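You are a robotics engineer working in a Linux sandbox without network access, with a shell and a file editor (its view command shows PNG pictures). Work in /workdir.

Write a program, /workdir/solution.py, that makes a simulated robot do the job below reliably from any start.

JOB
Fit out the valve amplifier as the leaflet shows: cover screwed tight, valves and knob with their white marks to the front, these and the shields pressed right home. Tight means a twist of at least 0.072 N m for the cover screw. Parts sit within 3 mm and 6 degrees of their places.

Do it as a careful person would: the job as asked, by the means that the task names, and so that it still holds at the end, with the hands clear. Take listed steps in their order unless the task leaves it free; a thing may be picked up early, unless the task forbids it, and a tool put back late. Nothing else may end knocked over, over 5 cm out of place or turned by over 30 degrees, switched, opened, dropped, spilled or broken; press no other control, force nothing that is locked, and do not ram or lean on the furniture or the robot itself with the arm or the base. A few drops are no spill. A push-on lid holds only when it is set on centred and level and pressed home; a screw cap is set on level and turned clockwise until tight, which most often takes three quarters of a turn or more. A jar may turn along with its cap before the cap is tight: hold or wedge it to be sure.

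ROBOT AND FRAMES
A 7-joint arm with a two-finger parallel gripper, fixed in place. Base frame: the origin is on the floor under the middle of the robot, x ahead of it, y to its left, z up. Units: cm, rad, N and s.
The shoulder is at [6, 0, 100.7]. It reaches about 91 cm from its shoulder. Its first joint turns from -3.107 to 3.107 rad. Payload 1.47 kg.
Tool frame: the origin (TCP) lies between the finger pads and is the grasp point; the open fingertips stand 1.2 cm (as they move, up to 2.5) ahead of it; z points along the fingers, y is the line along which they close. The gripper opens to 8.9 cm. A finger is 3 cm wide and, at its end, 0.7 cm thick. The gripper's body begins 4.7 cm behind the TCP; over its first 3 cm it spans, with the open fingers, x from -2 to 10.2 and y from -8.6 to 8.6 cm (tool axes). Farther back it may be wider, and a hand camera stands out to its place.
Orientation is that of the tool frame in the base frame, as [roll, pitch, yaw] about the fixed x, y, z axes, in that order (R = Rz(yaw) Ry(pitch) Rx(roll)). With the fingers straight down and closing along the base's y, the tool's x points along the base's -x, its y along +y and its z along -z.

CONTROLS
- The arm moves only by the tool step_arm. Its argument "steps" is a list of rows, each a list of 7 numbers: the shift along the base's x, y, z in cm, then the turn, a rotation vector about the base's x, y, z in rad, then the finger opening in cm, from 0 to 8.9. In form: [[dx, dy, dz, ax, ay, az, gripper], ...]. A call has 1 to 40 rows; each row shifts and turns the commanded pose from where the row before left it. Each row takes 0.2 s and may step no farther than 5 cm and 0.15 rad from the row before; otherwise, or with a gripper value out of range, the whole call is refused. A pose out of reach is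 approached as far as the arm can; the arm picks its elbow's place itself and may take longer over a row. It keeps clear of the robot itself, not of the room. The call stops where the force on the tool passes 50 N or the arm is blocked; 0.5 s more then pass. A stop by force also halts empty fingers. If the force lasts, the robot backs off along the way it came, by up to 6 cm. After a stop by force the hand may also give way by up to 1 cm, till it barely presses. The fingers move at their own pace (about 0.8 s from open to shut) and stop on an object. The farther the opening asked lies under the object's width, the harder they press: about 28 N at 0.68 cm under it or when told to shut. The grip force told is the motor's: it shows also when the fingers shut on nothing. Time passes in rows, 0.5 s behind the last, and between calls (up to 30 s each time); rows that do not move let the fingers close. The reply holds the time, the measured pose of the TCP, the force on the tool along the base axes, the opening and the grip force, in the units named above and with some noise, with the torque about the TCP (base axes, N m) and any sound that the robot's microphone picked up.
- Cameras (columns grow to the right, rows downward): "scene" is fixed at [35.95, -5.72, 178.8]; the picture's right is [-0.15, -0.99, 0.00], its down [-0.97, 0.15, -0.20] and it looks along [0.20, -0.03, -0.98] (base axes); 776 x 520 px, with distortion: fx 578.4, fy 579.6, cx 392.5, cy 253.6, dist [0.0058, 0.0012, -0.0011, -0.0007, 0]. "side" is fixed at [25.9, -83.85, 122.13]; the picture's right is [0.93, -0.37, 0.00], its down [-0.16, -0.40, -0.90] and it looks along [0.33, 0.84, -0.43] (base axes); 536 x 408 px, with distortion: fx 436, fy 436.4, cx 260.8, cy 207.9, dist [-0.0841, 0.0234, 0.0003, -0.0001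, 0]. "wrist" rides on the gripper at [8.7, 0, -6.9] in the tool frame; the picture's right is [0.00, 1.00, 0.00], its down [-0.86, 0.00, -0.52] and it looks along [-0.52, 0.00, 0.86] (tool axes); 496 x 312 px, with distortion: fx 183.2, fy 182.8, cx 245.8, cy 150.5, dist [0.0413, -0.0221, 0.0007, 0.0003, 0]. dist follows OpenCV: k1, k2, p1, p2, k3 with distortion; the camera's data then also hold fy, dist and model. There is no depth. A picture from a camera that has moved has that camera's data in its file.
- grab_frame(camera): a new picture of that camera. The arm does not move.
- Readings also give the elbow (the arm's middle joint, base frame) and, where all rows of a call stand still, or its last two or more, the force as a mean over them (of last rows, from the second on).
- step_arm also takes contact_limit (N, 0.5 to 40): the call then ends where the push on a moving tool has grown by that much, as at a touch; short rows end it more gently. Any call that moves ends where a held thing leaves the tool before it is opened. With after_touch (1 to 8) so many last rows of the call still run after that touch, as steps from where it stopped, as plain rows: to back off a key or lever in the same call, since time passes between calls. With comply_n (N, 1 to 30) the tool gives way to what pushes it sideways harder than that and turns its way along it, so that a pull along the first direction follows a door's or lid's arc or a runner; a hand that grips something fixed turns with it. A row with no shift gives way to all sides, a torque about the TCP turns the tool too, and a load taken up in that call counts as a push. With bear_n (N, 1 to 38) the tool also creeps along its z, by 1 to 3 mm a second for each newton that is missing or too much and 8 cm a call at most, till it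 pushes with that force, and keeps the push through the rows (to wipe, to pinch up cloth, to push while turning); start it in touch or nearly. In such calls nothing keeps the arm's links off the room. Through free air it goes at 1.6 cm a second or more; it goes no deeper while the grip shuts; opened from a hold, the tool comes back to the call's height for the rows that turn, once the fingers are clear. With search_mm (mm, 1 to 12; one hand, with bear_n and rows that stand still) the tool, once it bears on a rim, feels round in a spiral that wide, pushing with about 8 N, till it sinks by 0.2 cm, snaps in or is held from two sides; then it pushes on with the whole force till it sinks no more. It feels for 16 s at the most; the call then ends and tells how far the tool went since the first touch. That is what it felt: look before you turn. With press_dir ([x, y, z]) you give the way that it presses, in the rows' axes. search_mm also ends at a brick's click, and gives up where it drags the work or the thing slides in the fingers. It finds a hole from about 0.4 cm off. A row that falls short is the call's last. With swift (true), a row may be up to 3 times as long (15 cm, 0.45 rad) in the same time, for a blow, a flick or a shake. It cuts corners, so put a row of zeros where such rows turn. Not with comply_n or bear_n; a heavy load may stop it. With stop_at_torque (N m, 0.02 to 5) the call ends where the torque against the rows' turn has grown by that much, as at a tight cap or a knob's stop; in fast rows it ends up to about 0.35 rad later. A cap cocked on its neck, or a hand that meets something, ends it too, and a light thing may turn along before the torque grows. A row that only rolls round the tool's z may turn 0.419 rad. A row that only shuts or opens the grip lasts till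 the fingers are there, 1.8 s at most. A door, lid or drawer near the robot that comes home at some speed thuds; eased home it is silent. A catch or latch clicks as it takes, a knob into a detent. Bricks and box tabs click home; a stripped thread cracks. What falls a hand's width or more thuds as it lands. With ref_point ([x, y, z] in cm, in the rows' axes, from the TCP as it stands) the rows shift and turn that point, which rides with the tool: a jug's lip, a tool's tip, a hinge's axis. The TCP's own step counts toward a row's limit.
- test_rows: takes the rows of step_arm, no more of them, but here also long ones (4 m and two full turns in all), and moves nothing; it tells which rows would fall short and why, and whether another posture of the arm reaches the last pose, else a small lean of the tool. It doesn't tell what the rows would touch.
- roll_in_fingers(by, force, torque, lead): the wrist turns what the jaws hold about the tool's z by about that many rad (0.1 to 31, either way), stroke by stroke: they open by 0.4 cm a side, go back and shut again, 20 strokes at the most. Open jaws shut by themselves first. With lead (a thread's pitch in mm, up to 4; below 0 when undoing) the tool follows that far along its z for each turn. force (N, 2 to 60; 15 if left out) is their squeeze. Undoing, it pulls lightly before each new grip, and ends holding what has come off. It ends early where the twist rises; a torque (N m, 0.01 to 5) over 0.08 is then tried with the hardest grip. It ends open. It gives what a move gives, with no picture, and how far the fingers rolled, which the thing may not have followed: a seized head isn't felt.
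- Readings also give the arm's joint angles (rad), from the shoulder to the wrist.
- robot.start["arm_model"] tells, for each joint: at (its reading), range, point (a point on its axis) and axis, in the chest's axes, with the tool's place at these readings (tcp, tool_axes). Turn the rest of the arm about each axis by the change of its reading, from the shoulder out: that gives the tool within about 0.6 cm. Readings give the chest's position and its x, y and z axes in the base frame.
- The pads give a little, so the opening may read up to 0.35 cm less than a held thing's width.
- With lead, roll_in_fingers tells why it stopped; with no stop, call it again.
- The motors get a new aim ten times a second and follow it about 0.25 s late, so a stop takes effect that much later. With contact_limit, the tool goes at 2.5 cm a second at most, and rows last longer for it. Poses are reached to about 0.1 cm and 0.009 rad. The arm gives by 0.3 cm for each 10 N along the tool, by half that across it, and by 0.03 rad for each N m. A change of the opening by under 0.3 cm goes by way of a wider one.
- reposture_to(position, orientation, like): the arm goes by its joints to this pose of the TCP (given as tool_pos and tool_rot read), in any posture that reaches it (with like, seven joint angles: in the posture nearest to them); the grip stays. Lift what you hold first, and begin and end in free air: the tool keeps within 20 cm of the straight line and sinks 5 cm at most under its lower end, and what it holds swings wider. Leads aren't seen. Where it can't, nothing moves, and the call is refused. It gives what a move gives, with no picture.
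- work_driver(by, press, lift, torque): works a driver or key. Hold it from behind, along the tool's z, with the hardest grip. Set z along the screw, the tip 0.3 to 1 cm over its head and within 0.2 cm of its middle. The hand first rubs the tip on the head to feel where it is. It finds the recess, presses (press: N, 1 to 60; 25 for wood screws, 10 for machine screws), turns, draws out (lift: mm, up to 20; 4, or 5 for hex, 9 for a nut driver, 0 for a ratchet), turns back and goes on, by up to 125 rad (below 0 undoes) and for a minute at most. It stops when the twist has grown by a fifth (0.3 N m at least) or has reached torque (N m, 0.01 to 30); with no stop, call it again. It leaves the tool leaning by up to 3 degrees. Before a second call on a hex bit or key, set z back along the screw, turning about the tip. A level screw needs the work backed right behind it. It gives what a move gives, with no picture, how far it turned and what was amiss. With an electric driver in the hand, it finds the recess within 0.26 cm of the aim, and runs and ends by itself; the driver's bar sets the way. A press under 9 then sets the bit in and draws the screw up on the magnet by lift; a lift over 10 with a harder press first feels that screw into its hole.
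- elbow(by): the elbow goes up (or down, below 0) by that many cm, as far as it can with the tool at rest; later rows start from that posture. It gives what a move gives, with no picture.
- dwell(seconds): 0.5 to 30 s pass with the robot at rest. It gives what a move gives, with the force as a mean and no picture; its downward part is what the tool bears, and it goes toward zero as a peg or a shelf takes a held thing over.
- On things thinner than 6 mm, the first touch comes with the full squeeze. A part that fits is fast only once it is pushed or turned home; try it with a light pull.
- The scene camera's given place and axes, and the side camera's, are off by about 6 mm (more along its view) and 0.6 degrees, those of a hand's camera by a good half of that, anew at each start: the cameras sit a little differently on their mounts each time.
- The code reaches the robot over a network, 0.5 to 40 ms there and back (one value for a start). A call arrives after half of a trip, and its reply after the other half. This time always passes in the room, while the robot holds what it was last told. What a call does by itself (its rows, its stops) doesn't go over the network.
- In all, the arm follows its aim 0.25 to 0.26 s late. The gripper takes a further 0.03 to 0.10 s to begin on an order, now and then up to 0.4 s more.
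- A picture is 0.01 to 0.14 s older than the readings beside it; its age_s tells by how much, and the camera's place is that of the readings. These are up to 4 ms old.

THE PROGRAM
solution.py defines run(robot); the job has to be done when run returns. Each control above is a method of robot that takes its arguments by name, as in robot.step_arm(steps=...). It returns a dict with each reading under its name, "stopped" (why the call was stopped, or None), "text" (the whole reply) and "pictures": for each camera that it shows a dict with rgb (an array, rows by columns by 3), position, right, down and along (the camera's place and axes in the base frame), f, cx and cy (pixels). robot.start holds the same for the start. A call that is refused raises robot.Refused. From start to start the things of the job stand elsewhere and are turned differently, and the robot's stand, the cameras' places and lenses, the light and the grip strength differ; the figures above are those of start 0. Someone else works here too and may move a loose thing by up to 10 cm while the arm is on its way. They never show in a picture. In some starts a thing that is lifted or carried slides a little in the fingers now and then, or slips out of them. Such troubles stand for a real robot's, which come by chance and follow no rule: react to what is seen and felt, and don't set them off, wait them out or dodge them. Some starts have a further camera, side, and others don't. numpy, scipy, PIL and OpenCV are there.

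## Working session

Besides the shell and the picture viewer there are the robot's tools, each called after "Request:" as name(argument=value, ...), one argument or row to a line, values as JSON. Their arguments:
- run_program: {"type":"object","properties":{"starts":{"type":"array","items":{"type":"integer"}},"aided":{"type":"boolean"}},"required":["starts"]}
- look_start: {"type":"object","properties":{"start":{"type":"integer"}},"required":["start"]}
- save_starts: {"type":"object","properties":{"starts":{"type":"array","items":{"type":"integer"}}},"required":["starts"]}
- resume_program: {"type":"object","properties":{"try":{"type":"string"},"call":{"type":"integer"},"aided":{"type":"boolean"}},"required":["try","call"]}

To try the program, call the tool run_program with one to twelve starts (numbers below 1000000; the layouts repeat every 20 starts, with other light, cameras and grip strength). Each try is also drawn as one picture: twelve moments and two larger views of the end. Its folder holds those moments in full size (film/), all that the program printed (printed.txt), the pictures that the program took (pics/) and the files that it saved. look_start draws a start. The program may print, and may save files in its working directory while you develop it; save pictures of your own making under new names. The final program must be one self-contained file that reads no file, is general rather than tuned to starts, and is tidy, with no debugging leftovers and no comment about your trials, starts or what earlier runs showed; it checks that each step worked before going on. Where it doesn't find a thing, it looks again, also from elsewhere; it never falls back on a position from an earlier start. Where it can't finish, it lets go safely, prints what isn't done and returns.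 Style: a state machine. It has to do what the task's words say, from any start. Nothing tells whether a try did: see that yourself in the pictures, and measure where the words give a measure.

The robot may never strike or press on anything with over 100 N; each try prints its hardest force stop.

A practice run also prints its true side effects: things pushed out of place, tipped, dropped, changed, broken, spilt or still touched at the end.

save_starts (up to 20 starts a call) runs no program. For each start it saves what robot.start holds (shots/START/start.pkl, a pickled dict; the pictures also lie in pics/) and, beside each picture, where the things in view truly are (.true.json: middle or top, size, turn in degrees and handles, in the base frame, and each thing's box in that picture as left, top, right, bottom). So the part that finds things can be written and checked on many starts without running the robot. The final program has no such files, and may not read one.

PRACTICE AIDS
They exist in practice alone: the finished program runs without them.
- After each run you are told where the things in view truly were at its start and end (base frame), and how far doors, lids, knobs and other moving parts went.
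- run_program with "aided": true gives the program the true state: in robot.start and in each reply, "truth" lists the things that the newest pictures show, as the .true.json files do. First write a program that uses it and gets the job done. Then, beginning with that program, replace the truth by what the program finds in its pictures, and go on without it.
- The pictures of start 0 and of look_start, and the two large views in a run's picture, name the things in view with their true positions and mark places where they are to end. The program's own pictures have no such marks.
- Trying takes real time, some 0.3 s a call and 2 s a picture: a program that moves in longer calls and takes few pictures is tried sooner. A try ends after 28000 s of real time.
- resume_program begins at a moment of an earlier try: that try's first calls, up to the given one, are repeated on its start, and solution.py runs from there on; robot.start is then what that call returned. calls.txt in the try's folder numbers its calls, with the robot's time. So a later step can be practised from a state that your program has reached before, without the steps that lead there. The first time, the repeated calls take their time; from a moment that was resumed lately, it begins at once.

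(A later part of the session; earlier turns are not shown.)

```bash
cd /workdir; cut -c1-230 runs/021_start1/printed.txt | head -70
```

```text
#0 t=0.0 survey cover
    [('tool stand', [65.9, -27.2], 0.56), ('tool stand', [57.0, 56.5], 0.49), ('rack', [47.8, 26.5], np.float64(0.66)), ('cover', [47.0, -25.7], 0.78), ('shield', [38.7, -25.2], 0.8), ('shield', [37.0, -17.7], 0.78), ('block', [57
#2 t=2.5 calibrate cover
      #5 elbow {'by': 12.0} t=13.4 p=[43.44, 3.09, 94.43] F=[0.0, 0.4, -0.1] gap=8.88 gf=0.0 J3=-0.548 ['out of reach, approached as far as the arm can: row 1']
      #8 elbow {'by': 12.0} t=18.1 p=[42.64, 1.82, 94.1] F=[0.4, 0.1, -0.2] gap=8.88 gf=0.0 J3=-0.202 ['out of reach, approached as far as the arm can: row 1']
   mount [0.172, 0.22, 0.087, -0.002, -0.001, 0.003]
    chassis [43.77  1.98 73.05] s=1.00 err [-0.03 -0.02  0.05] yaw -0.1 tilt 0
    [('tool stand', [64.3, -27.1], 0.56), ('tool stand', [56.0, 56.6], 0.49), ('rack', [46.6, 26.8], np.float64(0.67)), ('cover', [45.4, -25.3], 0.78), ('shield', [37.1, -24.8], 0.79), ('shield', [35.5, -17.3], 0.78), ('block', [5
#10 t=21.6 next cover
#10 t=21.6 locate cover
      #11 elbow {'by': 12.0} t=30.2 p=[44.2, 5.04, 91.27] F=[0.2, 1.3, -0.3] gap=8.88 gf=0.0 J3=0.295 ['out of reach, approached as far as the arm can: row 1']
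    cover [ 45.37 -25.37  73.05] s=0.77 err [-0.03 -0.07  0.05] yaw -0.0 tilt 0
   hold [1.47 0.   4.41] lean 7 spin 0
#13 t=33.1 approach cover
    cover [ 45.37 -25.34  73.05] s=0.81 err [-0.03 -0.04  0.05] yaw 0.1 tilt 0
#15 t=42.0 grasp cover
   hold [1.49 0.   4.4 ] lean 7.0 spin 0.0
#20 t=49.1 carry cover
   hold [ 1.53 -0.    4.35] lean 6.7 spin 0.0
   in hand cover [50.55  2.23 85.98] s=0.00 err [-0.05  0.03  0.08] yaw 0.1 tilt 0
#22 t=53.1 fit cover
      #31 step_arm {'contact_limit': 3.0} t=64.0 p=[50.36, 0.04, 83.07] F=[-0.2, -0.6, -0.7] gap=5.59 gf=26.1 J3=0.271 ['stopped in row 4: the force on the tool changed by as much as was asked; the commanded pose now lies on the r
   foot [-0.02  0.12  0.08]
#31 t=64.0 release cover
#33 t=66.2 check cover
   RESULT cover [50.37  1.96 78.85] s=0.00 err [-0.03 -0.14  0.05] yaw -0.1 tilt 0
#34 t=66.2 next right screw
#34 t=66.2 locate right screw
      #35 elbow {'by': 12.0} t=67.1 p=[50.53, 0.09, 89.1] F=[0.5, 0.7, 0.1] gap=7.43 gf=0.0 J3=0.269 ['out of reach, approached as far as the arm can: row 1']
    screw [ 55.71 -26.18  74.65] s=0.69 err [0.01 0.12 0.05] yaw 87.9 tilt 0
   hold [0. 0. 4.] lean 0 spin -40
#37 t=69.4 approach right screw
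    screw [ 55.66 -26.29  74.65] s=0.68 err [-0.04  0.01  0.05] yaw 87.9 tilt 0
#39 t=75.8 grasp right screw
   hold [-0.01 -0.    4.02] lean 0.0 spin -40.0
#46 t=84.0 carry right screw
   hold [-0.01 -0.    4.02] lean 0.0 spin -40.0
   in hand screw [50.31 -1.75 85.84] s=0.00 err [-0.09 -0.05  0.04] yaw 86.3 tilt 1
#48 t=87.7 fit right screw
      #54 step_arm {'contact_limit': 3.0} t=93.8 p=[50.47, -1.91, 88.09] F=[0.2, 0.3, 0.6] gap=0.88 gf=27.5 J3=0.084 ['stopped in row 7: the force on the tool changed by as much as was asked; the commanded pose now lies on the ro'
      #55 step_arm {'bear_n': 6.0, 'search_mm': 3} t=106.4 p=[49.72, -2.13, 86.54] F=[-0.39, -0.09, 5.26] gap=0.88 gf=27.3 J3=0.079 ['the tool went since the first touch: [-0.74, -0.19, -1.52]', 'stopped in row 8: it sank and bear
   foot [-0.63 -0.23 -0.43]
#56 t=108.1 release right screw
#58 t=110.2 check right screw
   RESULT screw [50.36 -1.94 82.95] s=0.00 err [0.66 0.16 0.55] yaw 115.9 tilt 0
#59 t=110.2 next left screw
#59 t=110.2 locate left screw
    screw [ 56.11 -29.95  74.65] s=0.78 err [ 0.01 -0.05  0.05] yaw 89.6 tilt 0
   hold [0. 0. 4.] lean 0 spin -60
#61 t=112.8 approach left screw
      #62 elbow {'by': 12.0} t=114.3 p=[52.65, -27.47, 92.69] F=[0.0, -0.4, -0.8] gap=8.9 gf=0.0 J3=-0.173 ['out of reach, approached as far as the arm can: row 1']
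    screw [ 56.05 -29.87  74.65] s=0.65 err [-0.05  0.03  0.05] yaw 89.6 tilt 0
#64 t=117.2 grasp left screw
   hold [-0.05 -0.    4.01] lean 0.0 spin -60.0
#70 t=124.9 carry left screw
   hold [-0.05 -0.    4.01] lean 0.0 spin -60.0
   in hand screw [50.47  5.61 85.98] s=0.00 err [-0.03  0.01  0.08] yaw 90.0 tilt 2
#72 t=129.7 fit left screw
      #78 step_arm {'contact_limit': 3.0} t=136.1 p=[50.53, 6.01, 88.09] F=[-0.7, -0.1, 0.8] gap=0.86 gf=28.1 J3=0.145 ['stopped in row 9: the force on the tool changed by as much as was asked; the commanded pose now lies on the r
      #79 step_arm {'bear_n': 6.0, 'search_mm': 3} t=153.3 p=[50.93, 5.99, 88.06] F=[-0.09, -0.17, 5.9] gap=0.86 gf=27.9 J3=0.14 ['the tool went since the first touch: [0.3, -0.03, -0.01]']
fit: the left screw does not go home
#80 t=155.0 recover left screw
#81 t=155.9 carry left screw
   hold [-0.05 -0.    4.01] lean 0.0 spin -60.0
   in hand screw [50.51  5.91 86.11] s=0.00 err [0.01 0.01 0.01] yaw 91.3 tilt 1
#83 t=156.9 fit left screw
      #89 step_arm {'contact_limit': 3.0} t=163.2 p=[50.43, 5.8, 88.05] F=[0.4, -0.1, 0.8] gap=0.86 gf=27.3 J3=0.138 ['stopped in row 8: the force on the tool changed by as much as was asked; the commanded pose now lies on the ro'
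      #90 step_arm {'bear_n': 6.0, 'search_mm': 3} t=180.3 p=[50.7, 5.78, 88.06] F=[-0.09, -0.07, 5.95] gap=0.86 gf=27.7 J3=0.133 ['the tool went since the first touch: [0.29, -0.03, 0.0]']
fit: the left screw does not go home
#91 t=182.0 recover left screw
```

```bash
cd /workdir; wc -l src/*.py dev/*.py; cat dev/mk.sh; cat src/a_head.py
```

```text
   192 src/a_head.py
   312 src/b_plan.py
   235 src/c_see.py
   202 src/d_fit.py
   192 src/e_arm.py
   298 src/f_job.py
    54 dev/ba.py
    50 dev/ba2.py
   142 dev/base.py
    34 dev/cam.py
    29 dev/e1.py
    10 dev/e10.py
    20 dev/e11.py
     7 dev/e12.py
    21 dev/e13.py
    32 dev/e14.py
    11 dev/e15.py
    22 dev/e2.py
    26 dev/e3.py
    16 dev/e4.py
    27 dev/e5.py
     8 dev/e6.py
    24 dev/e7.py
     7 dev/e8.py
    21 dev/e9.py
     1 dev/k0.py
    16 dev/mont.py
    28 dev/t_coarse.py
     8 dev/t_dist.py
    24 dev/t_fit.py
    24 dev/t_hand.py
    14 dev/t_hand2.py
    19 dev/t_knob.py
    28 dev/t_plan.py
    23 dev/t_shape.py
    22 dev/t_shape2.py
    22 dev/t_tall.py
    10 dev/t_top.py
    67 dev/tail.py
    38 dev/tw.py
  2336 total
#!/bin/bash
# mk.sh final | mk.sh "TIGHTEN=False; ..."
cd /workdir
if [ "$1" = final ]; then cat src/[a-f]_*.py > solution.py
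else (cat src/[a-f]_*.py dev/tail.py; echo "TIGHTEN=True; VERBOSE=False; ONLY=None"; echo "$1") > solution.py; fi
python3 -m py_compile solution.py && wc -l solution.py
"""Fit out the valve amplifier: cover, two screws, knob, rectifier, driver valves, shields, power valves.

Units are cm, rad and N, in the robot's base frame. A hand pose is (x, y, z, yaw, tilt): the hand's camera
stands out toward yaw, and a positive tilt swings the fingers toward the camera's side. The chassis frame
has u toward its back and v toward its left; its front is -u.
"""
import itertools
import math
from dataclasses import dataclass, replace
from enum import Enum, auto

import cv2
import numpy as np
from scipy.optimize import least_squares
from scipy.spatial.transform import Rotation

# ---------------------------------------------------------------------------------------------------- the kit

BENCH_Z = 73.0          # nominal height of the bench; the chassis fit measures it
DECK = 5.8              # top of the chassis over the bench
POST = 5.0              # top of the cover's posts over the deck
PIN = 1.5               # length of a valve's pins
SCREW_PITCH_MM = 0.8
SCREW_TWIST = 0.1       # N m asked of the fingers, well over the 0.072 that counts as tight
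DOWN = np.array([0.0, 0.0, -1.0])
UP = -DOWN


@dataclass(frozen=True)
class Kind:
    """Shape of a thing: an upright box with rounded corners, which is a cylinder when half is (0, 0)."""
    half: tuple
    radius: float
    height: float
    grip_at: float = 0.0    # height of the TCP over the thing's foot while it is held

    @property
    def width(self):
        return 2 * (self.half[1] + self.radius)


KINDS = {
    'chassis': Kind((10.0, 15.0), 0.0, DECK),
    'rack': Kind((10.5, 6.0), 0.0, 2.6),
    'block': Kind((3.6, 1.8), 0.0, 2.4),
    'tall tool': Kind((1.8, 1.8), 0.5, 22.6),
    'tool stand': Kind((5.25, 3.5), 0.2, 7.0),
    'cover': Kind((5.0, 2.8), 0.0, 5.2, 4.2),
    'screw': Kind((0.0, 0.0), 0.45, 2.0, 4.0),
    'knob': Kind((0.0, 0.0), 1.4, 1.8, 2.85),
    'rectifier': Kind((0.0, 0.0), 1.8, 10.9, 8.2),
    'driver': Kind((0.0, 0.0), 1.5, 9.0, 6.6),
    'shield': Kind((0.0, 0.0), 2.1, 8.1, 7.0),
    'power': Kind((0.0, 0.0), 2.3, 12.7, 9.2),
}
VALVES = ('rectifier', 'driver', 'power')
MARKED = VALVES + ('knob',)
# What a holder is stocked with: kind, u, v and height of its foot in the holder's frame.
HOLES = {'rack': (('rectifier', 4.0, -3.6, 1.1), ('driver', -4.0, -3.6, 1.1), ('driver', -8.0, 3.6, 1.1),
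                  ('power', 0.0, 3.6, 1.1), ('power', 8.0, 3.6, 1.1)),
         'block': (('screw', -1.8, 0.0, 1.6), ('screw', 1.8, 0.0, 1.6)),
         'tool stand': (('tall tool', 0.0, 0.0, 0.0),)}
HOLDER = {kind: holder for holder, holes in HOLES.items() for kind, *_ in holes}
# What stands on the bare chassis: u, v, half sizes, radius, height over the deck.
FIXTURES = ((6.6, 11.8, 3.0, 3.0, 0.0, 5.2), (6.6, -11.8, 3.0, 3.0, 0.0, 5.2), (6.6, 0.0, 2.4, 4.5, 0.0, POST),
            (-6.0, 6.8, 0.0, 0.0, 1.9, 1.3), (-6.0, -6.8, 0.0, 0.0, 1.9, 1.3), (-6.6, 0.0, 0.0, 0.0, 0.3, 1.5))


@dataclass(frozen=True)
class Place:
    """Where a part belongs. Heights are those of the part's foot over the deck."""
    name: str
    kind: str
    u: float
    v: float
    home: float             # when it is fitted
    meet: float             # where it first meets its counterpart
    clear: float            # where it passes over all that stands at the place

    @property
    def turn(self):
        """Yaw of the fitted part in the chassis frame; None where any will do."""
        return {'cover': math.pi / 2, 'screw': None, 'shield': None}.get(self.kind, math.pi)


PLACES = (
    Place('cover', 'cover', 6.6, 0.0, 0.0, 0.0, POST),
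    Place('right screw', 'screw', 6.6, -3.9, 4.1, 5.2, 5.2),
    Place('left screw', 'screw', 6.6, 3.9, 4.1, 5.2, 5.2),
    Place('knob', 'knob', -6.6, 0.0, 0.2, 1.5, 1.5),
    Place('rectifier', 'rectifier', -0.2, 0.0, -PIN, 0.0, 0.0),
    Place('right driver valve', 'driver', -6.0, -6.8, -PIN, 0.0, 1.3),
    Place('left driver valve', 'driver', -6.0, 6.8, -PIN, 0.0, 1.3),
    Place('right shield', 'shield', -6.0, -6.8, 0.0, 1.3, 7.6),
    Place('left shield', 'shield', -6.0, 6.8, 0.0, 1.3, 7.6),
    Place('right power valve', 'power', -0.4, -11.8, -PIN, 0.0, 0.0),
    Place('left power valve', 'power', -0.4, 11.8, -PIN, 0.0, 0.0),
)


@dataclass(eq=False)
class Thing:
    """A thing on the bench. The yaw of a knob or a valve is the direction of its white mark."""
    kind: str
    foot: np.ndarray
    yaw: float = 0.0
    score: float = 0.0
    hole: tuple = None      # the holder's kind and the hole's number, for what stands in a holder

    def is_like(self, other):
        return other is not None and self.kind == other.kind and math.dist(self.foot, other.foot) < 1.7

    def point(self, u, v, w=0.0):
        return self.foot + rot_z(self.yaw) @ [u, v, w]

    def prism(self):
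        shape = KINDS[self.kind]
        return (*self.foot[:2], self.yaw, *shape.half, shape.radius, self.foot[2] + shape.height)


class Trouble(Exception):
    """A step did not work; the state machine decides what follows."""


# --------------------------------------------------------------------------------------------------- geometry

def wrap(angle):
    return (angle + math.pi) % (2 * math.pi) - math.pi


def unit(v):
    return v / np.maximum(np.linalg.norm(v, axis=-1, keepdims=True), 1e-9)


def rot_z(angle):
    c, s = math.cos(angle), math.sin(angle)
    return np.array([[c, -s, 0.0], [s, c, 0.0], [0.0, 0.0, 1.0]])


def tool_axes(yaw, tilt):
    """Rotation matrices of the tool for one or many yaws and tilts."""
    yaw, tilt = np.broadcast_arrays(np.asarray(yaw, float), np.asarray(tilt, float))
    cy, sy, ct, st = np.cos(yaw), np.sin(yaw), np.cos(tilt), np.sin(tilt)
    return np.stack([np.stack([cy * ct, sy, cy * st], -1), np.stack([sy * ct, -cy, sy * st], -1),
                     np.stack([st, 0 * st, -ct], -1)], -2)


def shifted(pose, shift):
    return np.r_[pose[:3] + shift, pose[3:]]


@dataclass
class Hold:
    """How a part sits in the fingers."""
    kind: str
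    foot: np.ndarray        # the part's foot in the tool frame
    lean: float             # the tool's tilt at which the part is upright
    spin: float             # the part's yaw less the tool's

    @classmethod
    def planned(cls, kind, lean, spin, aside=0.0, higher=0.0):
        """The hold that keeps the fingertips' lower corner off whatever the part stands on."""
        shape, inward = KINDS[kind], tool_axes(0.0, lean).T
        if kind == 'screw':
            return cls(kind, np.array([-0.7 * np.sign(lean), 0.0, 2.5]) + inward @ DOWN * 1.5, lean, spin)
        if kind == 'knob':
            rise = 0.35 + higher + abs(math.sin(lean)) * (1.5 + aside * np.sign(lean))
            return cls(kind, np.array([aside, 0.0, 2.5]) + inward @ DOWN * rise, lean, spin)
        return cls(kind, inward @ [aside, 0.0, -shape.grip_at - higher], lean, spin)

    def pose(self, foot, yaw):
        """The hand pose that has the part upright, with this foot and yaw."""
        turn = yaw - self.spin
        return np.r_[foot - tool_axes(turn, self.lean) @ self.foot, turn, self.lean]

    def bite(self):
        """How much of the part's height lies between the pads."""
        return KINDS[self.kind].height - (self.foot[2] - 2.5) / math.cos(self.lean)

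    def axes(self):
        """The part's axes in the tool frame."""
        return tool_axes(0.0, self.lean).T @ rot_z(self.spin)

    def spheres(self):
        shape = KINDS[self.kind]
        if self.kind == 'cover':
            own = [(x, y, 1.4, 1.8) for x in (-3.7, -1.2, 1.2, 3.7) for y in (-1.5, 1.5)]
        else:
            r = min(shape.radius, 1.2)
            own = [(0.0, 0.0, r, r)] + [(0.0, 0.0, z, shape.radius) for z in np.arange(3.0, shape.height - 1, 2.0)]
        own = np.array(own)
        return np.c_[own[:, :3] @ self.axes().T + self.foot, own[:, 3]]
```

```bash
cd /workdir; cat src/b_plan.py
```

```text
# --------------------------------------------------------------------------------------------------- planning

CAMERA_IN_TOOL = np.array([8.673, -0.008, -6.957])
MAX_ROLL = 2.8          # the last joint stays inside this
LEANS = np.radians([0, 7, -7, 13, -13, 19, -19, 25, -25, 32, -32])
# How far off its middle and how much higher than usual each kind may be held where room is short.
SHIFTS = {kind: ((0.0,), (0.0,)) for kind in KINDS} | {
    'cover': ((0.0, 1.0, -1.0, 2.0, -2.0, 3.0, -3.0), (0.0, 0.7, 1.4)), 'knob': ((0.0, 0.9, -0.9), (0.0, 0.3, 0.6))}


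def tip_length(opening):
    """How far the fingertips stand ahead of the TCP."""
    return float(np.interp(opening, [0.0, 3.0, 4.2, 5.6, 7.2, 8.9], [2.5, 2.5, 2.4, 2.2, 1.85, 1.25]))


def hand_spheres(opening):
    """Spheres (x, y, z, radius) in the tool frame that fill out the hand."""
    half, tip = opening / 2, tip_length(opening)
    spheres = [(0, 0, -7.0, 2.5), (0, 0, -17, 4.5), (0, 0, -22, 4.8),
               (9.3, 0, -8, 2.1), (6, 0, -10.6, 1.3), (-4.2, 0, -9.4, 2.0), (-4.2, 0, -11.4, 2.0)]
    pivot, knuckle = np.array([half + 1.1, tip - 4.4]), np.array([4.2 + 0.72 * half, tip - 6.7 - 0.28 * half])
    for side in (-1, 1):
        spheres += [(x, side * (half + out), tip - back, r) for x in (-1.0, 1.0)
                    for out, back, r in ((0.35, 0.5, 0.5), (0.45, 1.5, 0.65), (0.6, 2.7, 0.8))]
        spheres += [(0, side * y, z, 1.55) for y, z in (pivot, (pivot + knuckle) / 2, knuckle, (knuckle + (4.5, -9.5)) / 2)]
        spheres += [(0, side * y, z, r) for y, z, r in ((2.9, -6.9, 2.5), (2.3, -9.8, 3.1), (1.6, -12.8, 3.7))]
    return np.array(spheres, float)


def prism_gaps(points, prisms):
    """Level distance from points to the outlines of upright prisms, one column for each prism."""
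    dx, dy = points[..., 0, None] - prisms[:, 0], points[..., 1, None] - prisms[:, 1]
    c, s = np.cos(prisms[:, 2]), np.sin(prisms[:, 2])
    u, v = np.abs(c * dx + s * dy) - prisms[:, 3], np.abs(c * dy - s * dx) - prisms[:, 4]
    return np.hypot(np.maximum(u, 0), np.maximum(v, 0)) + np.minimum(np.maximum(u, v), 0) - prisms[:, 5]


class Kinematics:
    """The arm with its elbow straight up, solved for many poses at once."""

    def __init__(self, start):
        model, chest = start['arm_model'], np.array(start['chest axes']).T
        points = np.array(model['point']) @ chest.T + start['chest position']
        tcp = chest @ model['tcp'] + start['chest position']
        self.shoulder, elbow, wrist = points[1], points[3], points[5]
        self.upper, self.fore = np.linalg.norm(elbow - self.shoulder), np.linalg.norm(wrist - elbow)
        self.fore_skew = math.acos(unit(wrist - elbow) @ unit(chest @ model['axis'][4]))
        self.upper_skew = math.acos(unit(elbow - self.shoulder) @ unit(chest @ model['axis'][2]))
        local = Rotation.from_euler('xyz', start['tool_rot']).inv().apply(wrist - tcp)
        self.hand, self.offset = -local[2], math.hypot(*local[:2])
        self.roll_zero = model['at'][6] + math.atan2(local[1], local[0])

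    def polar(self, pose, roll=0.0):
        """Azimuth, radius, height, yaw from the azimuth (wound as the last joint's roll tells), tilt."""
        x, y = pose[:2] - self.shoulder[:2]
        azimuth = math.atan2(y, x)
        return np.array([azimuth, math.hypot(x, y), pose[2], wrap(pose[3] - azimuth + roll) - roll, pose[4]])

    def from_polar(self, polar):
        azimuth, radius, z, yaw, tilt = np.moveaxis(polar, -1, 0)
        return np.stack([self.shoulder[0] + radius * np.cos(azimuth), self.shoulder[1] + radius * np.sin(azimuth),
                         z, yaw + azimuth, tilt], -1)

    def solve(self, poses):
        """Joint angles, the wrist's place and the reach that is left, for each pose."""
        axes = tool_axes(poses[:, 3], poses[:, 4])
        along = axes[:, :, 2]
        hub = poses[:, :3] - self.hand * along
        forward = unit((hub - self.shoulder) * [1, 1, 0])
        for _ in range(10):
            out = unit(forward - along * np.sum(forward * along, 1, keepdims=True))
            wrist = hub - self.offset * out
            x, y, z = (wrist - self.shoulder).T
            span = np.sqrt(x * x + y * y + z * z)
            reached = np.minimum(span, self.upper + self.fore - 1e-3)
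            rise, base = np.arcsin(z / span), np.arctan2(y, x)
            at_wrist = np.arccos(np.clip((self.fore ** 2 + reached ** 2 - self.upper ** 2) / (2 * self.fore * reached), -1, 1))
            slope = rise - at_wrist - self.fore_skew
            forward = np.stack([np.cos(base) * np.cos(slope), np.sin(base) * np.cos(slope), np.sin(slope)], 1)
        at_shoulder = np.arcsin(np.clip(np.sin(at_wrist) * self.fore / self.upper, -1, 1))
        left = np.stack([-np.sin(base), np.cos(base), 0 * base], 1)
        hinge = unit(np.cross(forward, along))
        joints = np.stack([
            base, math.pi / 2 - rise - at_shoulder - self.upper_skew, 0 * base,
            at_shoulder + at_wrist + self.upper_skew + self.fore_skew,
            np.arctan2(np.sum(np.cross(left, hinge) * forward, 1), np.sum(left * hinge, 1)),
            np.arccos(np.clip(np.sum(forward * along, 1), -1, 1)),
            wrap(self.roll_zero - np.arctan2(-np.sum(out * axes[:, :, 1], 1), -np.sum(out * axes[:, :, 0], 1)))], 1)
        return joints, wrist, self.upper + self.fore - span

    @staticmethod
    def strain(joints, spare):
        """0 for an easy posture, 1 at the edge of what the arm follows well."""
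        return np.maximum.reduce([(3.0 - spare) / 2.5, (0.65 - joints[:, 5]) / 0.3, (joints[:, 3] - 2.6) / 0.3,
                                  (np.abs(joints[:, 6]) - MAX_ROLL + 0.3) / 0.3, (np.abs(joints[:, 4]) - 1.2) / 0.5,
                                  0 * spare])


class Planner:
    """Chooses holds and paths that the arm can follow and that keep the hand off the known things."""

    def __init__(self, kinematics, world):
        self.kin, self.world = kinematics, world

    def judge(self, poses, spheres, prisms):
        """Strain, clearance from known things and clearance from unknown ground, for each pose."""
        joints, wrist, spare = self.kin.solve(poses)
        centres = poses[:, None, :3] + np.einsum('nij,kj->nki', tool_axes(poses[:, 3], poses[:, 4]), spheres[:, :3])
        centres, radii = np.concatenate([centres, wrist[:, None]], 1), np.r_[spheres[:, 3], 7.0]
        aside, above = prism_gaps(centres, prisms), centres[..., 2, None] - prisms[:, 6]
        gaps = np.hypot(np.maximum(aside, 0), np.maximum(above, 0)) + np.minimum(np.maximum(aside, above), 0)
        large = radii > 1.5
        unknown = self.world.unknown_gaps(centres[:, large], self.kin.shoulder) - radii[large]
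        return self.kin.strain(joints, spare), (gaps.min(2) - radii).min(1), unknown.min(1), joints[:, 6]

    def cost(self, poses, spheres, prisms, least=0.15):
        """Cost of each of several short runs of poses; infinite where the hand cannot go."""
        strain, gap, unknown, _ = (a.reshape(poses.shape[:2]) for a in self.judge(poses.reshape(-1, 5), spheres, prisms))
        strain, gap, unknown = strain.max(1), gap.min(1), unknown.min(1)
        cost = 2 * strain ** 2 + 3 * np.maximum(1.3 - gap, 0) ** 2 + 0.4 * np.maximum(0.5 - unknown, 0)
        return np.where((strain > 1) | (gap < least), np.inf, cost)

    def opening_for(self, kind):
        return KINDS[kind].width + (1.8 if kind == 'cover' else 1.4)

    def hover(self, grasp, thing):
        """The pose from which the hand looks at a thing and goes in to it."""
        top = max(thing.foot[2] + KINDS[thing.kind].height + 5.0, self.world.bench + 11.5)
        return shifted(grasp, -tool_axes(*grasp[3:])[:, 2] * (top - grasp[2]) / math.cos(grasp[4]))

    def choose_hold(self, thing, place, avoid=()):
        """The cheapest hold that serves both where the thing stands and at its place: cost, hold, yaw at the place."""
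        spins = (0.0, math.pi) if thing.kind == 'cover' else np.radians(np.arange(-180, 180, 10))
        spheres, prisms = hand_spheres(self.opening_for(thing.kind)), self.world.prisms(without=thing)
        best = (math.inf, None, None)
        for extra, aside, higher in sorted((0.15 * a * a + 0.7 * h, a, h) for a, h in itertools.product(*SHIFTS[thing.kind])):
            if extra >= best[0]:
                break
            holds, picks = [], []
            for lean, spin in itertools.product(LEANS, spins):
                hold = Hold.planned(thing.kind, lean, spin, aside, higher)
                grasp = hold.pose(thing.foot, thing.yaw)
                if hold.bite() > 0.4 and all(abs(wrap(grasp[3] - yaw)) > 0.4 for yaw in avoid):
                    hover = self.hover(grasp, thing)
                    holds.append(hold)
                    picks.append([grasp, (2 * grasp + hover) / 3, hover, shifted(grasp, UP * self.world.pull_out(thing))])
            if not holds:
                continue
            cost = self.cost(np.array(picks), spheres, prisms) + extra
            cost += [0.006 * math.degrees(hold.lean) ** 2 + self.sight_cost(hold) for hold in holds]
            for index in np.argsort(cost)[:120]:
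                if cost[index] < best[0]:
                    yaw, setting = self.choose_yaw(holds[index], place)
                    best = min(best, (cost[index] + setting, holds[index], yaw), key=lambda option: option[0])
        return best

    @staticmethod
    def sight_cost(hold):
        """The hand's camera should see a valve's stripe, and the knob's line is best seen from its side."""
        off = abs(wrap(hold.spin))
        if hold.kind in VALVES:
            return 4 * max(off - 0.6, 0) ** 2
        return 0.1 * off if hold.kind == 'knob' else 0.0

    def choose_yaw(self, hold, place):
        """The part's yaw at its place, where that is free, and the cost of setting it there."""
        if place.turn is None:
            yaws = hold.spin + np.radians(np.arange(-180, 180, 15))
        else:
            yaws = self.world.chassis.yaw + place.turn + np.array([0.0, math.pi] if place.kind == 'cover' else [0.0])
        heights = (place.home - 0.3, place.meet, place.clear + 2.0)
        poses = np.array([[hold.pose(self.world.site(place) + UP * height, yaw) for height in heights] for yaw in yaws])
        cost = self.cost(poses, hand_spheres(self.opening_for(hold.kind)), self.world.prisms(around=place))
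        cost += 0.05 * np.abs([self.kin.polar(run[0])[3] for run in poses])
        return float(yaws[np.argmin(cost)]), float(cost.min())

    def view(self, target, start, height, side=None, yaws=np.arange(-2.5, 2.6, 0.5), tilts=(0.0, 0.3, -0.3)):
        """A pose near start with the camera about that high over the target, and on that side of it."""
        azimuth, poses, extras = self.kin.polar(np.r_[target, 0.0, 0.0])[0], [], []
        for yaw, tilt, slant, higher in itertools.product(yaws, tilts, (0.4, 0.2, 0.6), (0.0, 4.0, -4.0)):
            axes = tool_axes(azimuth + yaw, tilt)
            sight = axes @ [-slant, 0.0, 1.0]
            camera = target + sight / sight[2] * (height + higher)
            pose = np.r_[camera - axes @ CAMERA_IN_TOOL, azimuth + yaw, tilt]
            extra = 0.02 * math.dist(pose[:3], start[:3]) + 0.25 * abs(yaw - self.kin.polar(start)[3])
            extra += 0.5 * abs(tilt) + 1.5 * abs(slant - 0.4) + 0.1 * abs(higher) + 5 * max(0.8 + sight[2] / np.linalg.norm(sight), 0)
            if side is not None:
                extra += 0.3 * np.linalg.norm((camera - target)[:2] - 0.45 * height * np.array([math.cos(side), math.sin(side)]))
            poses.append([pose])
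            extras.append(extra)
        cost = self.cost(np.array(poses), hand_spheres(8.9), self.world.prisms(), least=2.0) + extras
        if not np.isfinite(cost.min()):
            raise Trouble('there is no pose to look from')
        return poses[np.argmin(cost)][0]

    def between(self, corners):
        """Poses along the legs that join polar corners, one for each row of a move."""
        poses = []
        for a, b in zip(corners, corners[1:]):
            d = b - a
            length = math.sqrt((d[0] * max(a[1], b[1])) ** 2 + d[1] ** 2 + d[2] ** 2)
            count = math.ceil(max(length / 3.2, math.hypot(d[3] + d[0], d[4]) / 0.125) - 1e-6)
            poses += [a + d * k / count for k in range(1, count + 1)]
        return self.kin.from_polar(np.array(poses or [corners[-1]]))

    def route(self, start, roll, goal, spheres):
        """The shortest of a family of up, across and down paths that keeps well clear."""
        a, b = self.kin.polar(start, roll), self.kin.polar(goal)
        prisms = self.world.prisms()
        end_strain, end_gap, _, _ = self.judge(np.array([start, goal]), spheres, prisms)
        families = [[a, b]]
        for rise, radius, early in itertools.product((0, 3, 6, 10, 14, 19), (99, 68, 62, 54, 45), (0.0, 0.5, 1.0)):
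            if (radius < 99 and radius >= max(a[1], b[1])) or (early and radius == 99):
                continue
            height, sides = max(a[2], b[2]) + rise, []
            for end in (a, b):
                straight = np.r_[end[:2], end[2] + early * (height - end[2]), end[3:]]
                drawn_in = end[1] > radius
                sides.append([end, straight, np.r_[end[0], min(end[1], radius), height, end[3], end[4] * (not drawn_in)]])
            families.append(sides[0] + sides[1][::-1])
        best = (math.inf, None)
        for path in sorted(map(self.between, families), key=len):
            if 0.03 * len(path) >= best[0]:
                break
            strain, gap, unknown, rolls = self.judge(path, spheres, prisms)
            near = [np.linalg.norm(path[:, :3] - end[:3], axis=1) for end in (start, goal)]
            wanted = np.minimum.reduce([np.full(len(path), 3.0)] + [g + 0.25 * d for g, d in zip(end_gap, near)])
            leaving = np.arange(len(path)) < 4
            allowed = np.where(leaving, max(1.1, end_strain[0]), 1.1)
            jumps = np.abs(np.diff(rolls))[3:]
            if (strain > allowed).any() or (jumps > 0.6).any() or (gap < np.minimum(wanted - 0.3, 0.5)).any():
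                continue
            cost = 0.03 * len(path) + 1.5 * max((wanted - gap).max(), 0) + 0.3 * max(-unknown.min(), 0)
            best = min(best, (cost, path), key=lambda option: option[0])
        return best[1]


class World:
    """What is known of the bench."""

    def __init__(self):
        self.chassis = None
        self.loose = []         # holders, and the parts that stand by themselves
        self.emptied = set()    # the holders' holes that parts were taken from
        self.fitted = []        # places that have their part
        self.visited = []       # outlines of parts that were taken away: free ground

    @property
    def bench(self):
        return BENCH_Z if self.chassis is None else self.chassis.foot[2]

    def site(self, place):
        return self.chassis.point(place.u, place.v, DECK)

    def at_home(self, place):
        return Thing(place.kind, self.site(place) + UP * place.home, self.chassis.yaw + (place.turn or 0.0))

    def contents(self, holder):
        return [Thing(kind, holder.point(*at), wrap(holder.yaw + math.pi), hole=(holder.kind, number))
                for number, (kind, *at) in enumerate(HOLES.get(holder.kind, ())) if (holder.kind, number) not in self.emptied]

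    def unfitted(self):
        return self.loose + [thing for holder in self.loose for thing in self.contents(holder)]

    def of_kind(self, kind):
        return [thing for thing in self.unfitted() if thing.kind == kind]

    def wanted(self, kind):
        """How many things of a kind should stand about."""
        if kind in HOLES:
            return 2 if kind == 'tool stand' else 1
        return sum(place.kind == kind and place not in self.fitted for place in PLACES)

    def is_free(self, thing, others):
        """Whether a thing could stand there, beside the chassis and these others."""
        prisms = np.array([other.prism() for other in [self.chassis, *self.of_kind('tool stand'), *others]])
        return prism_gaps(thing.foot, prisms).min() > 0.3 * KINDS[thing.kind].width

    def merge(self, kind, found, picture):
        """Take new finds as the last word. Former ones stay while too few are known, first those that are out of view."""
        former = [thing for thing in self.of_kind(kind) if all(math.dist(thing.foot, new.foot) > 3.0 for new in found)]
        former.sort(key=lambda thing: bool(picture.shows(thing.foot)))
        self.loose = [thing for thing in self.loose if thing.kind != kind] + (found + former)[:self.wanted(kind)]

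    def take(self, part):
        self.loose = [thing for thing in self.loose if not thing.is_like(part)]
        self.emptied.add(part.hole)
        self.visited.append(part.prism())

    def pull_out(self, thing):
        """How far a part must rise straight up to be free of what it stands in."""
        return {'screw': 1.6, 'cover': 1.0, 'knob': 1.0, 'shield': 1.0}.get(thing.kind, PIN + 1.0)

    def prisms(self, without=None, around=None):
        """Outlines (x, y, yaw, half sizes, radius, top) of the obstacles, less those that the hand works at."""
        rows = [thing.prism() for thing in self.unfitted() if not thing.is_like(without)
                and not (without and (without.kind, thing.kind) == ('screw', 'block'))]
        own = [(*self.chassis.point(u, v)[:2], self.chassis.yaw, a, b, r, self.bench + DECK + h) for u, v, a, b, r, h in FIXTURES]
        own += [self.at_home(place).prism() for place in self.fitted] + [self.chassis.prism()]
        if around is not None:
            own = [row for row in own if prism_gaps(self.site(around), np.array([row]))[0] > 0]
        return np.array(rows + own + [(0.0, 0.0, 0.0, 0.0, 0.0, 500.0, self.bench - 1.5)])

    def unknown_gaps(self, points, shoulder):
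        """Behind the work, ground that is not known is taken to rise like a leaning leaflet."""
        known = [thing.prism() for thing in self.loose if thing.kind != 'tool stand']
        away = prism_gaps(points, np.array(known + self.visited + [self.chassis.prism()])).min(-1) - 4.0
        behind = np.linalg.norm(points[..., :2] - shoulder[:2], axis=-1) - math.dist(self.chassis.foot[:2], shoulder[:2]) - 14.0
        over = points[..., 2] - self.bench
        return np.maximum((over - 2.2 * np.minimum(away, behind)) / 2.42, over - 32.0)
```

```bash
cd /workdir; cat src/e_arm.py
```

```text
# ------------------------------------------------------------------------------------------------ arm and eyes

class Arm:
    """The robot's controls in terms of hand poses. Every move starts from the measured pose."""

    def __init__(self, robot):
        self.robot, self.opening = robot, min(robot.start['finger_gap'], 8.9)
        self.note(robot.start)

    def note(self, reply):
        self.reply, self.gap, self.joints = reply, reply['finger_gap'], np.array(reply['joint angles'])
        self.position = np.array(reply['tool_pos'], float)
        self.axes = Rotation.from_euler('xyz', reply['tool_rot']).as_matrix()

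    @property
    def pose(self):
        return np.r_[self.position, math.atan2(self.axes[0, 1], -self.axes[1, 1]), math.atan2(self.axes[2, 0], -self.axes[2, 2])]

    def at(self, point):
        """Where a point of the tool frame is."""
        return self.position + self.axes @ point

    def step(self, rows, **options):
        """Run rows of shifts and turns; tells whether they all ran."""
        for first in range(0, len(rows), 40):
            steps = [[*map(float, row), float(self.opening)] for row in rows[first:first + 40]]
            self.note(self.robot.step_arm(steps=steps, **options))
            if self.reply['stopped'] or 'out of reach' in self.reply['text']:
                return False
        return True

    def rows_through(self, poses):
        turns = Rotation.from_matrix([self.axes, *tool_axes(poses[:, 3], poses[:, 4])])
        return np.c_[np.diff(np.vstack([self.position, poses[:, :3]]), axis=0), (turns[1:] * turns[:-1].inv()).as_rotvec()]

    def follow(self, poses):
        """Go through the poses of a planned path and come to rest."""
        if not self.step(np.r_[self.rows_through(poses), np.zeros((1, 6))]):
            raise Trouble(f"the arm was stopped on its way: {self.reply['stopped'] or 'out of reach'}")

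    def line(self, pose, pace=0.5, touch=None):
        """Go straight to a pose, by pace for each row; tells whether it got there without a touch."""
        whole = self.rows_through(pose[None])[0]
        count = math.ceil(max(np.linalg.norm(whole[:3]) / pace, np.linalg.norm(whole[3:]) / 0.06, 1))
        return self.step([whole / count] * count, **({'contact_limit': touch} if touch else {}))

    def align(self, pose, point, tolerance=0.05):
        """Nudge the hand until a point of the tool frame lies where it would at this pose."""
        axes = tool_axes(*pose[3:])
        for _ in range(4):
            miss = pose[:3] + axes @ point - self.at(point)
            turn = Rotation.from_matrix(axes @ self.axes.T).as_rotvec()
            turn *= np.linalg.norm(turn) > 0.01
            if np.linalg.norm(miss) < tolerance and not turn.any():
                return
            self.step([0.8 * np.r_[miss - np.cross(turn, self.axes @ point), turn]])

    def fingers(self, opening):
        self.opening = max(opening, 0.0)
        self.step(np.zeros((1, 6)))

    def bear(self, force, rows=8, **options):
        """Press straight down with a force; tells whether something snapped home."""
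        self.step(np.zeros((rows, 6)), bear_n=force, press_dir=DOWN.tolist(), **options)
        return 'snap' in self.reply['text'].partition('heard')[2]

    def roll(self, by, torque, lead):
        """Twirl what stands between the fingers; tells whether the twist reached the torque."""
        self.note(self.robot.roll_in_fingers(by=by, force=15, torque=torque, lead=lead))
        self.opening = self.gap
        return 'rose to the torque' in (self.reply['stopped'] or '')

    def raise_elbow(self):
        if abs(self.joints[2]) > 0.15:
            self.note(self.robot.elbow(by=12.0))


class Eyes:
    """Takes pictures and finds the things of the job in them."""

    def __init__(self, robot, arm, world):
        self.robot, self.arm, self.world = robot, arm, world
        self.mount = np.zeros(6)
        self.corrections = {}       # for each fixed camera, its true place and axes

    def hand(self):
        spheres = hand_spheres(self.arm.gap)
        spheres = spheres[spheres[:, 2] > -6.0]
        data = self.robot.grab_frame(camera='wrist')['pictures']['wrist']
        return Picture(data, self.arm.at(CAMERA_IN_TOOL), self.mount,
                       (self.arm.position + spheres[:, :3] @ self.arm.axes.T, spheres[:, 3] + 0.25))

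    def fixed(self, camera):
        links = [np.array(self.arm.reply['elbow']), self.arm.at([0.0, 0.0, -30.0]), self.arm.position]
        centres = np.concatenate([np.linspace(a, b, 10) for a, b in zip(links, links[1:])])
        data = self.robot.grab_frame(camera=camera)['pictures'][camera]
        picture = Picture(data, data['position'], hand=(centres, np.full(len(centres), 6.0)))
        if camera in self.corrections:
            picture.place, picture.axes = self.corrections[camera]
        return picture

    def correct(self, camera, picture):
        """Shift a fixed camera so that it shows the chassis where the hand's camera has measured it."""
        true = self.world.chassis
        seen = find_chassis(picture, true.foot, 5.0)
        if seen is not None:
            freedoms = np.r_[level_freedoms(0.3, 0.02), [np.r_[3.0 * unit(true.foot - picture.place), 0, 0, 0]]]
            foot, axes, _ = fit_outline(picture, 'chassis', seen.foot, rot_z(seen.yaw), freedoms)
            turn = rot_z(true.yaw) @ axes.T
            self.corrections[camera] = picture.place, picture.axes = true.foot + turn @ (picture.place - foot), turn @ picture.axes

    def hidden(self, picture, held=None):
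        """A test of which points of the chassis lie behind its parts, or behind the one in the fingers."""
        things = [self.world.at_home(place) for place in self.world.fitted]
        prisms = np.array([thing.prism() for thing in things + [self.world.chassis]])
        spheres = held.spheres() if held else np.zeros((0, 4))
        centres = self.arm.position + spheres[:, :3] @ self.arm.axes.T

        def behind(points):
            sight = picture.place - points
            rays = points[:, None] + np.arange(0.2, 13.0, 0.8)[:, None] * (sight / sight[:, 2:])[:, None]
            standing = ((prism_gaps(rays, prisms) < 0) & (rays[..., 2, None] < prisms[:, 6])).any((1, 2))
            return standing | (np.linalg.norm(rays[:, :, None] - centres, axis=-1) < spheres[:, 3] + 0.5).any((1, 2))
        return behind

    def take_stock(self, picture, centre, half, close):
        """Find the loose things round centre and bring the world up to date; returns what was found."""
        centre, fresh = np.r_[centre[:2], self.world.bench], []
        if close:
            stands = [fit_thing(picture, stand, 0.5, 0.08) for stand in self.world.of_kind('tool stand')]
        else:
            stands = [fit_thing(picture, stand, 0.6, 0.1) for stand in find_tall_tools(picture, centre, half) if stand.score > 0.5]
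        self.world.merge('tool stand', [stand for stand in stands if stand.score > (0.6 if close else 0.4)], picture)
        for kind in ('rack', 'cover', 'shield', 'block', 'knob'):
            found = []
            for guess in search(picture, kind, centre, half, 5) if self.world.wanted(kind) else ():
                if guess.score > 0.25 and self.world.is_free(guess, fresh):
                    near = [thing for thing in self.world.of_kind(kind) if math.dist(thing.foot, guess.foot) < 6.0]
                    found.append(self.verify(picture, guess, near))
            found = distinct([thing for thing in found if thing.score > 0.5])[:self.world.wanted(kind)]
            self.world.merge(kind, found, picture)
            fresh += found
        return fresh

    def verify(self, picture, guess, former):
        """Fit a match by its edges, and check it by what only the real thing has."""
        boxy = KINDS[guess.kind].half[0] > 0
        thing = fit_thing(picture, guess, 0.8, 0.1 * boxy)
        if thing.kind == 'rack':
            valves = [fit_thing(picture, valve, 0.3).score for valve in self.world.contents(thing)]
            thing.score = 0.5 * thing.score + 0.5 * np.mean([score for score in valves if score] or [thing.score])
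        elif thing.kind == 'knob':
            mark, clarity = find_mark(picture, 'knob', thing.foot, np.eye(3))
            thing.yaw, thing.score = mark, thing.score * (clarity > 0.25)
        elif thing.kind == 'block' and former and abs(wrap(thing.yaw - former[0].yaw)) > math.pi / 2:
            thing.yaw = wrap(thing.yaw + math.pi)
        return thing

    def part(self, picture, thing, shift):
        """Measure a part where it stands, and tell whether its mark shows; None if it is not there."""
        found = fit_thing(picture, thing, shift, 0.1 * (thing.kind == 'cover'))
        if found.score < 0.5:
            return None, False
        mark = self.mark(picture, thing.kind, found.foot, np.eye(3))
        if mark is not None:
            found.yaw = mark
        return found, mark is not None or thing.kind not in MARKED

    @staticmethod
    def mark(picture, kind, foot, axes):
        if kind not in MARKED:
            return None
        mark, clarity = find_mark(picture, kind, foot, axes)
        return mark if clarity > (0.06 if kind == 'driver' else 0.3) else None

    def held(self, picture, hold):
        """Measure how the part sits in the fingers now."""
        arm = self.arm
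        foot, axes = arm.at(hold.foot), arm.axes @ hold.axes()
        across = arm.axes[:, 1]
        freedoms = [np.r_[0.6 * np.cross(across, axes[:, 2]), 0, 0, 0]]
        if hold.kind != 'screw':
            freedoms.append(np.r_[0.8 * axes[:, 2], 0, 0, 0])
        if hold.kind not in ('screw', 'knob'):
            freedoms.append(0.1 * np.r_[np.cross(across, foot - arm.position), across])
        foot, axes, score = fit_outline(picture, hold.kind, foot, axes, np.array(freedoms))
        upright = arm.axes.T @ axes[:, 2]
        seen = Hold(hold.kind, arm.axes.T @ (foot - arm.position), math.atan2(upright[0], -upright[2]), hold.spin)
        seen.spin += self.mark(picture, hold.kind, foot, axes) or 0.0
        return seen, score
```

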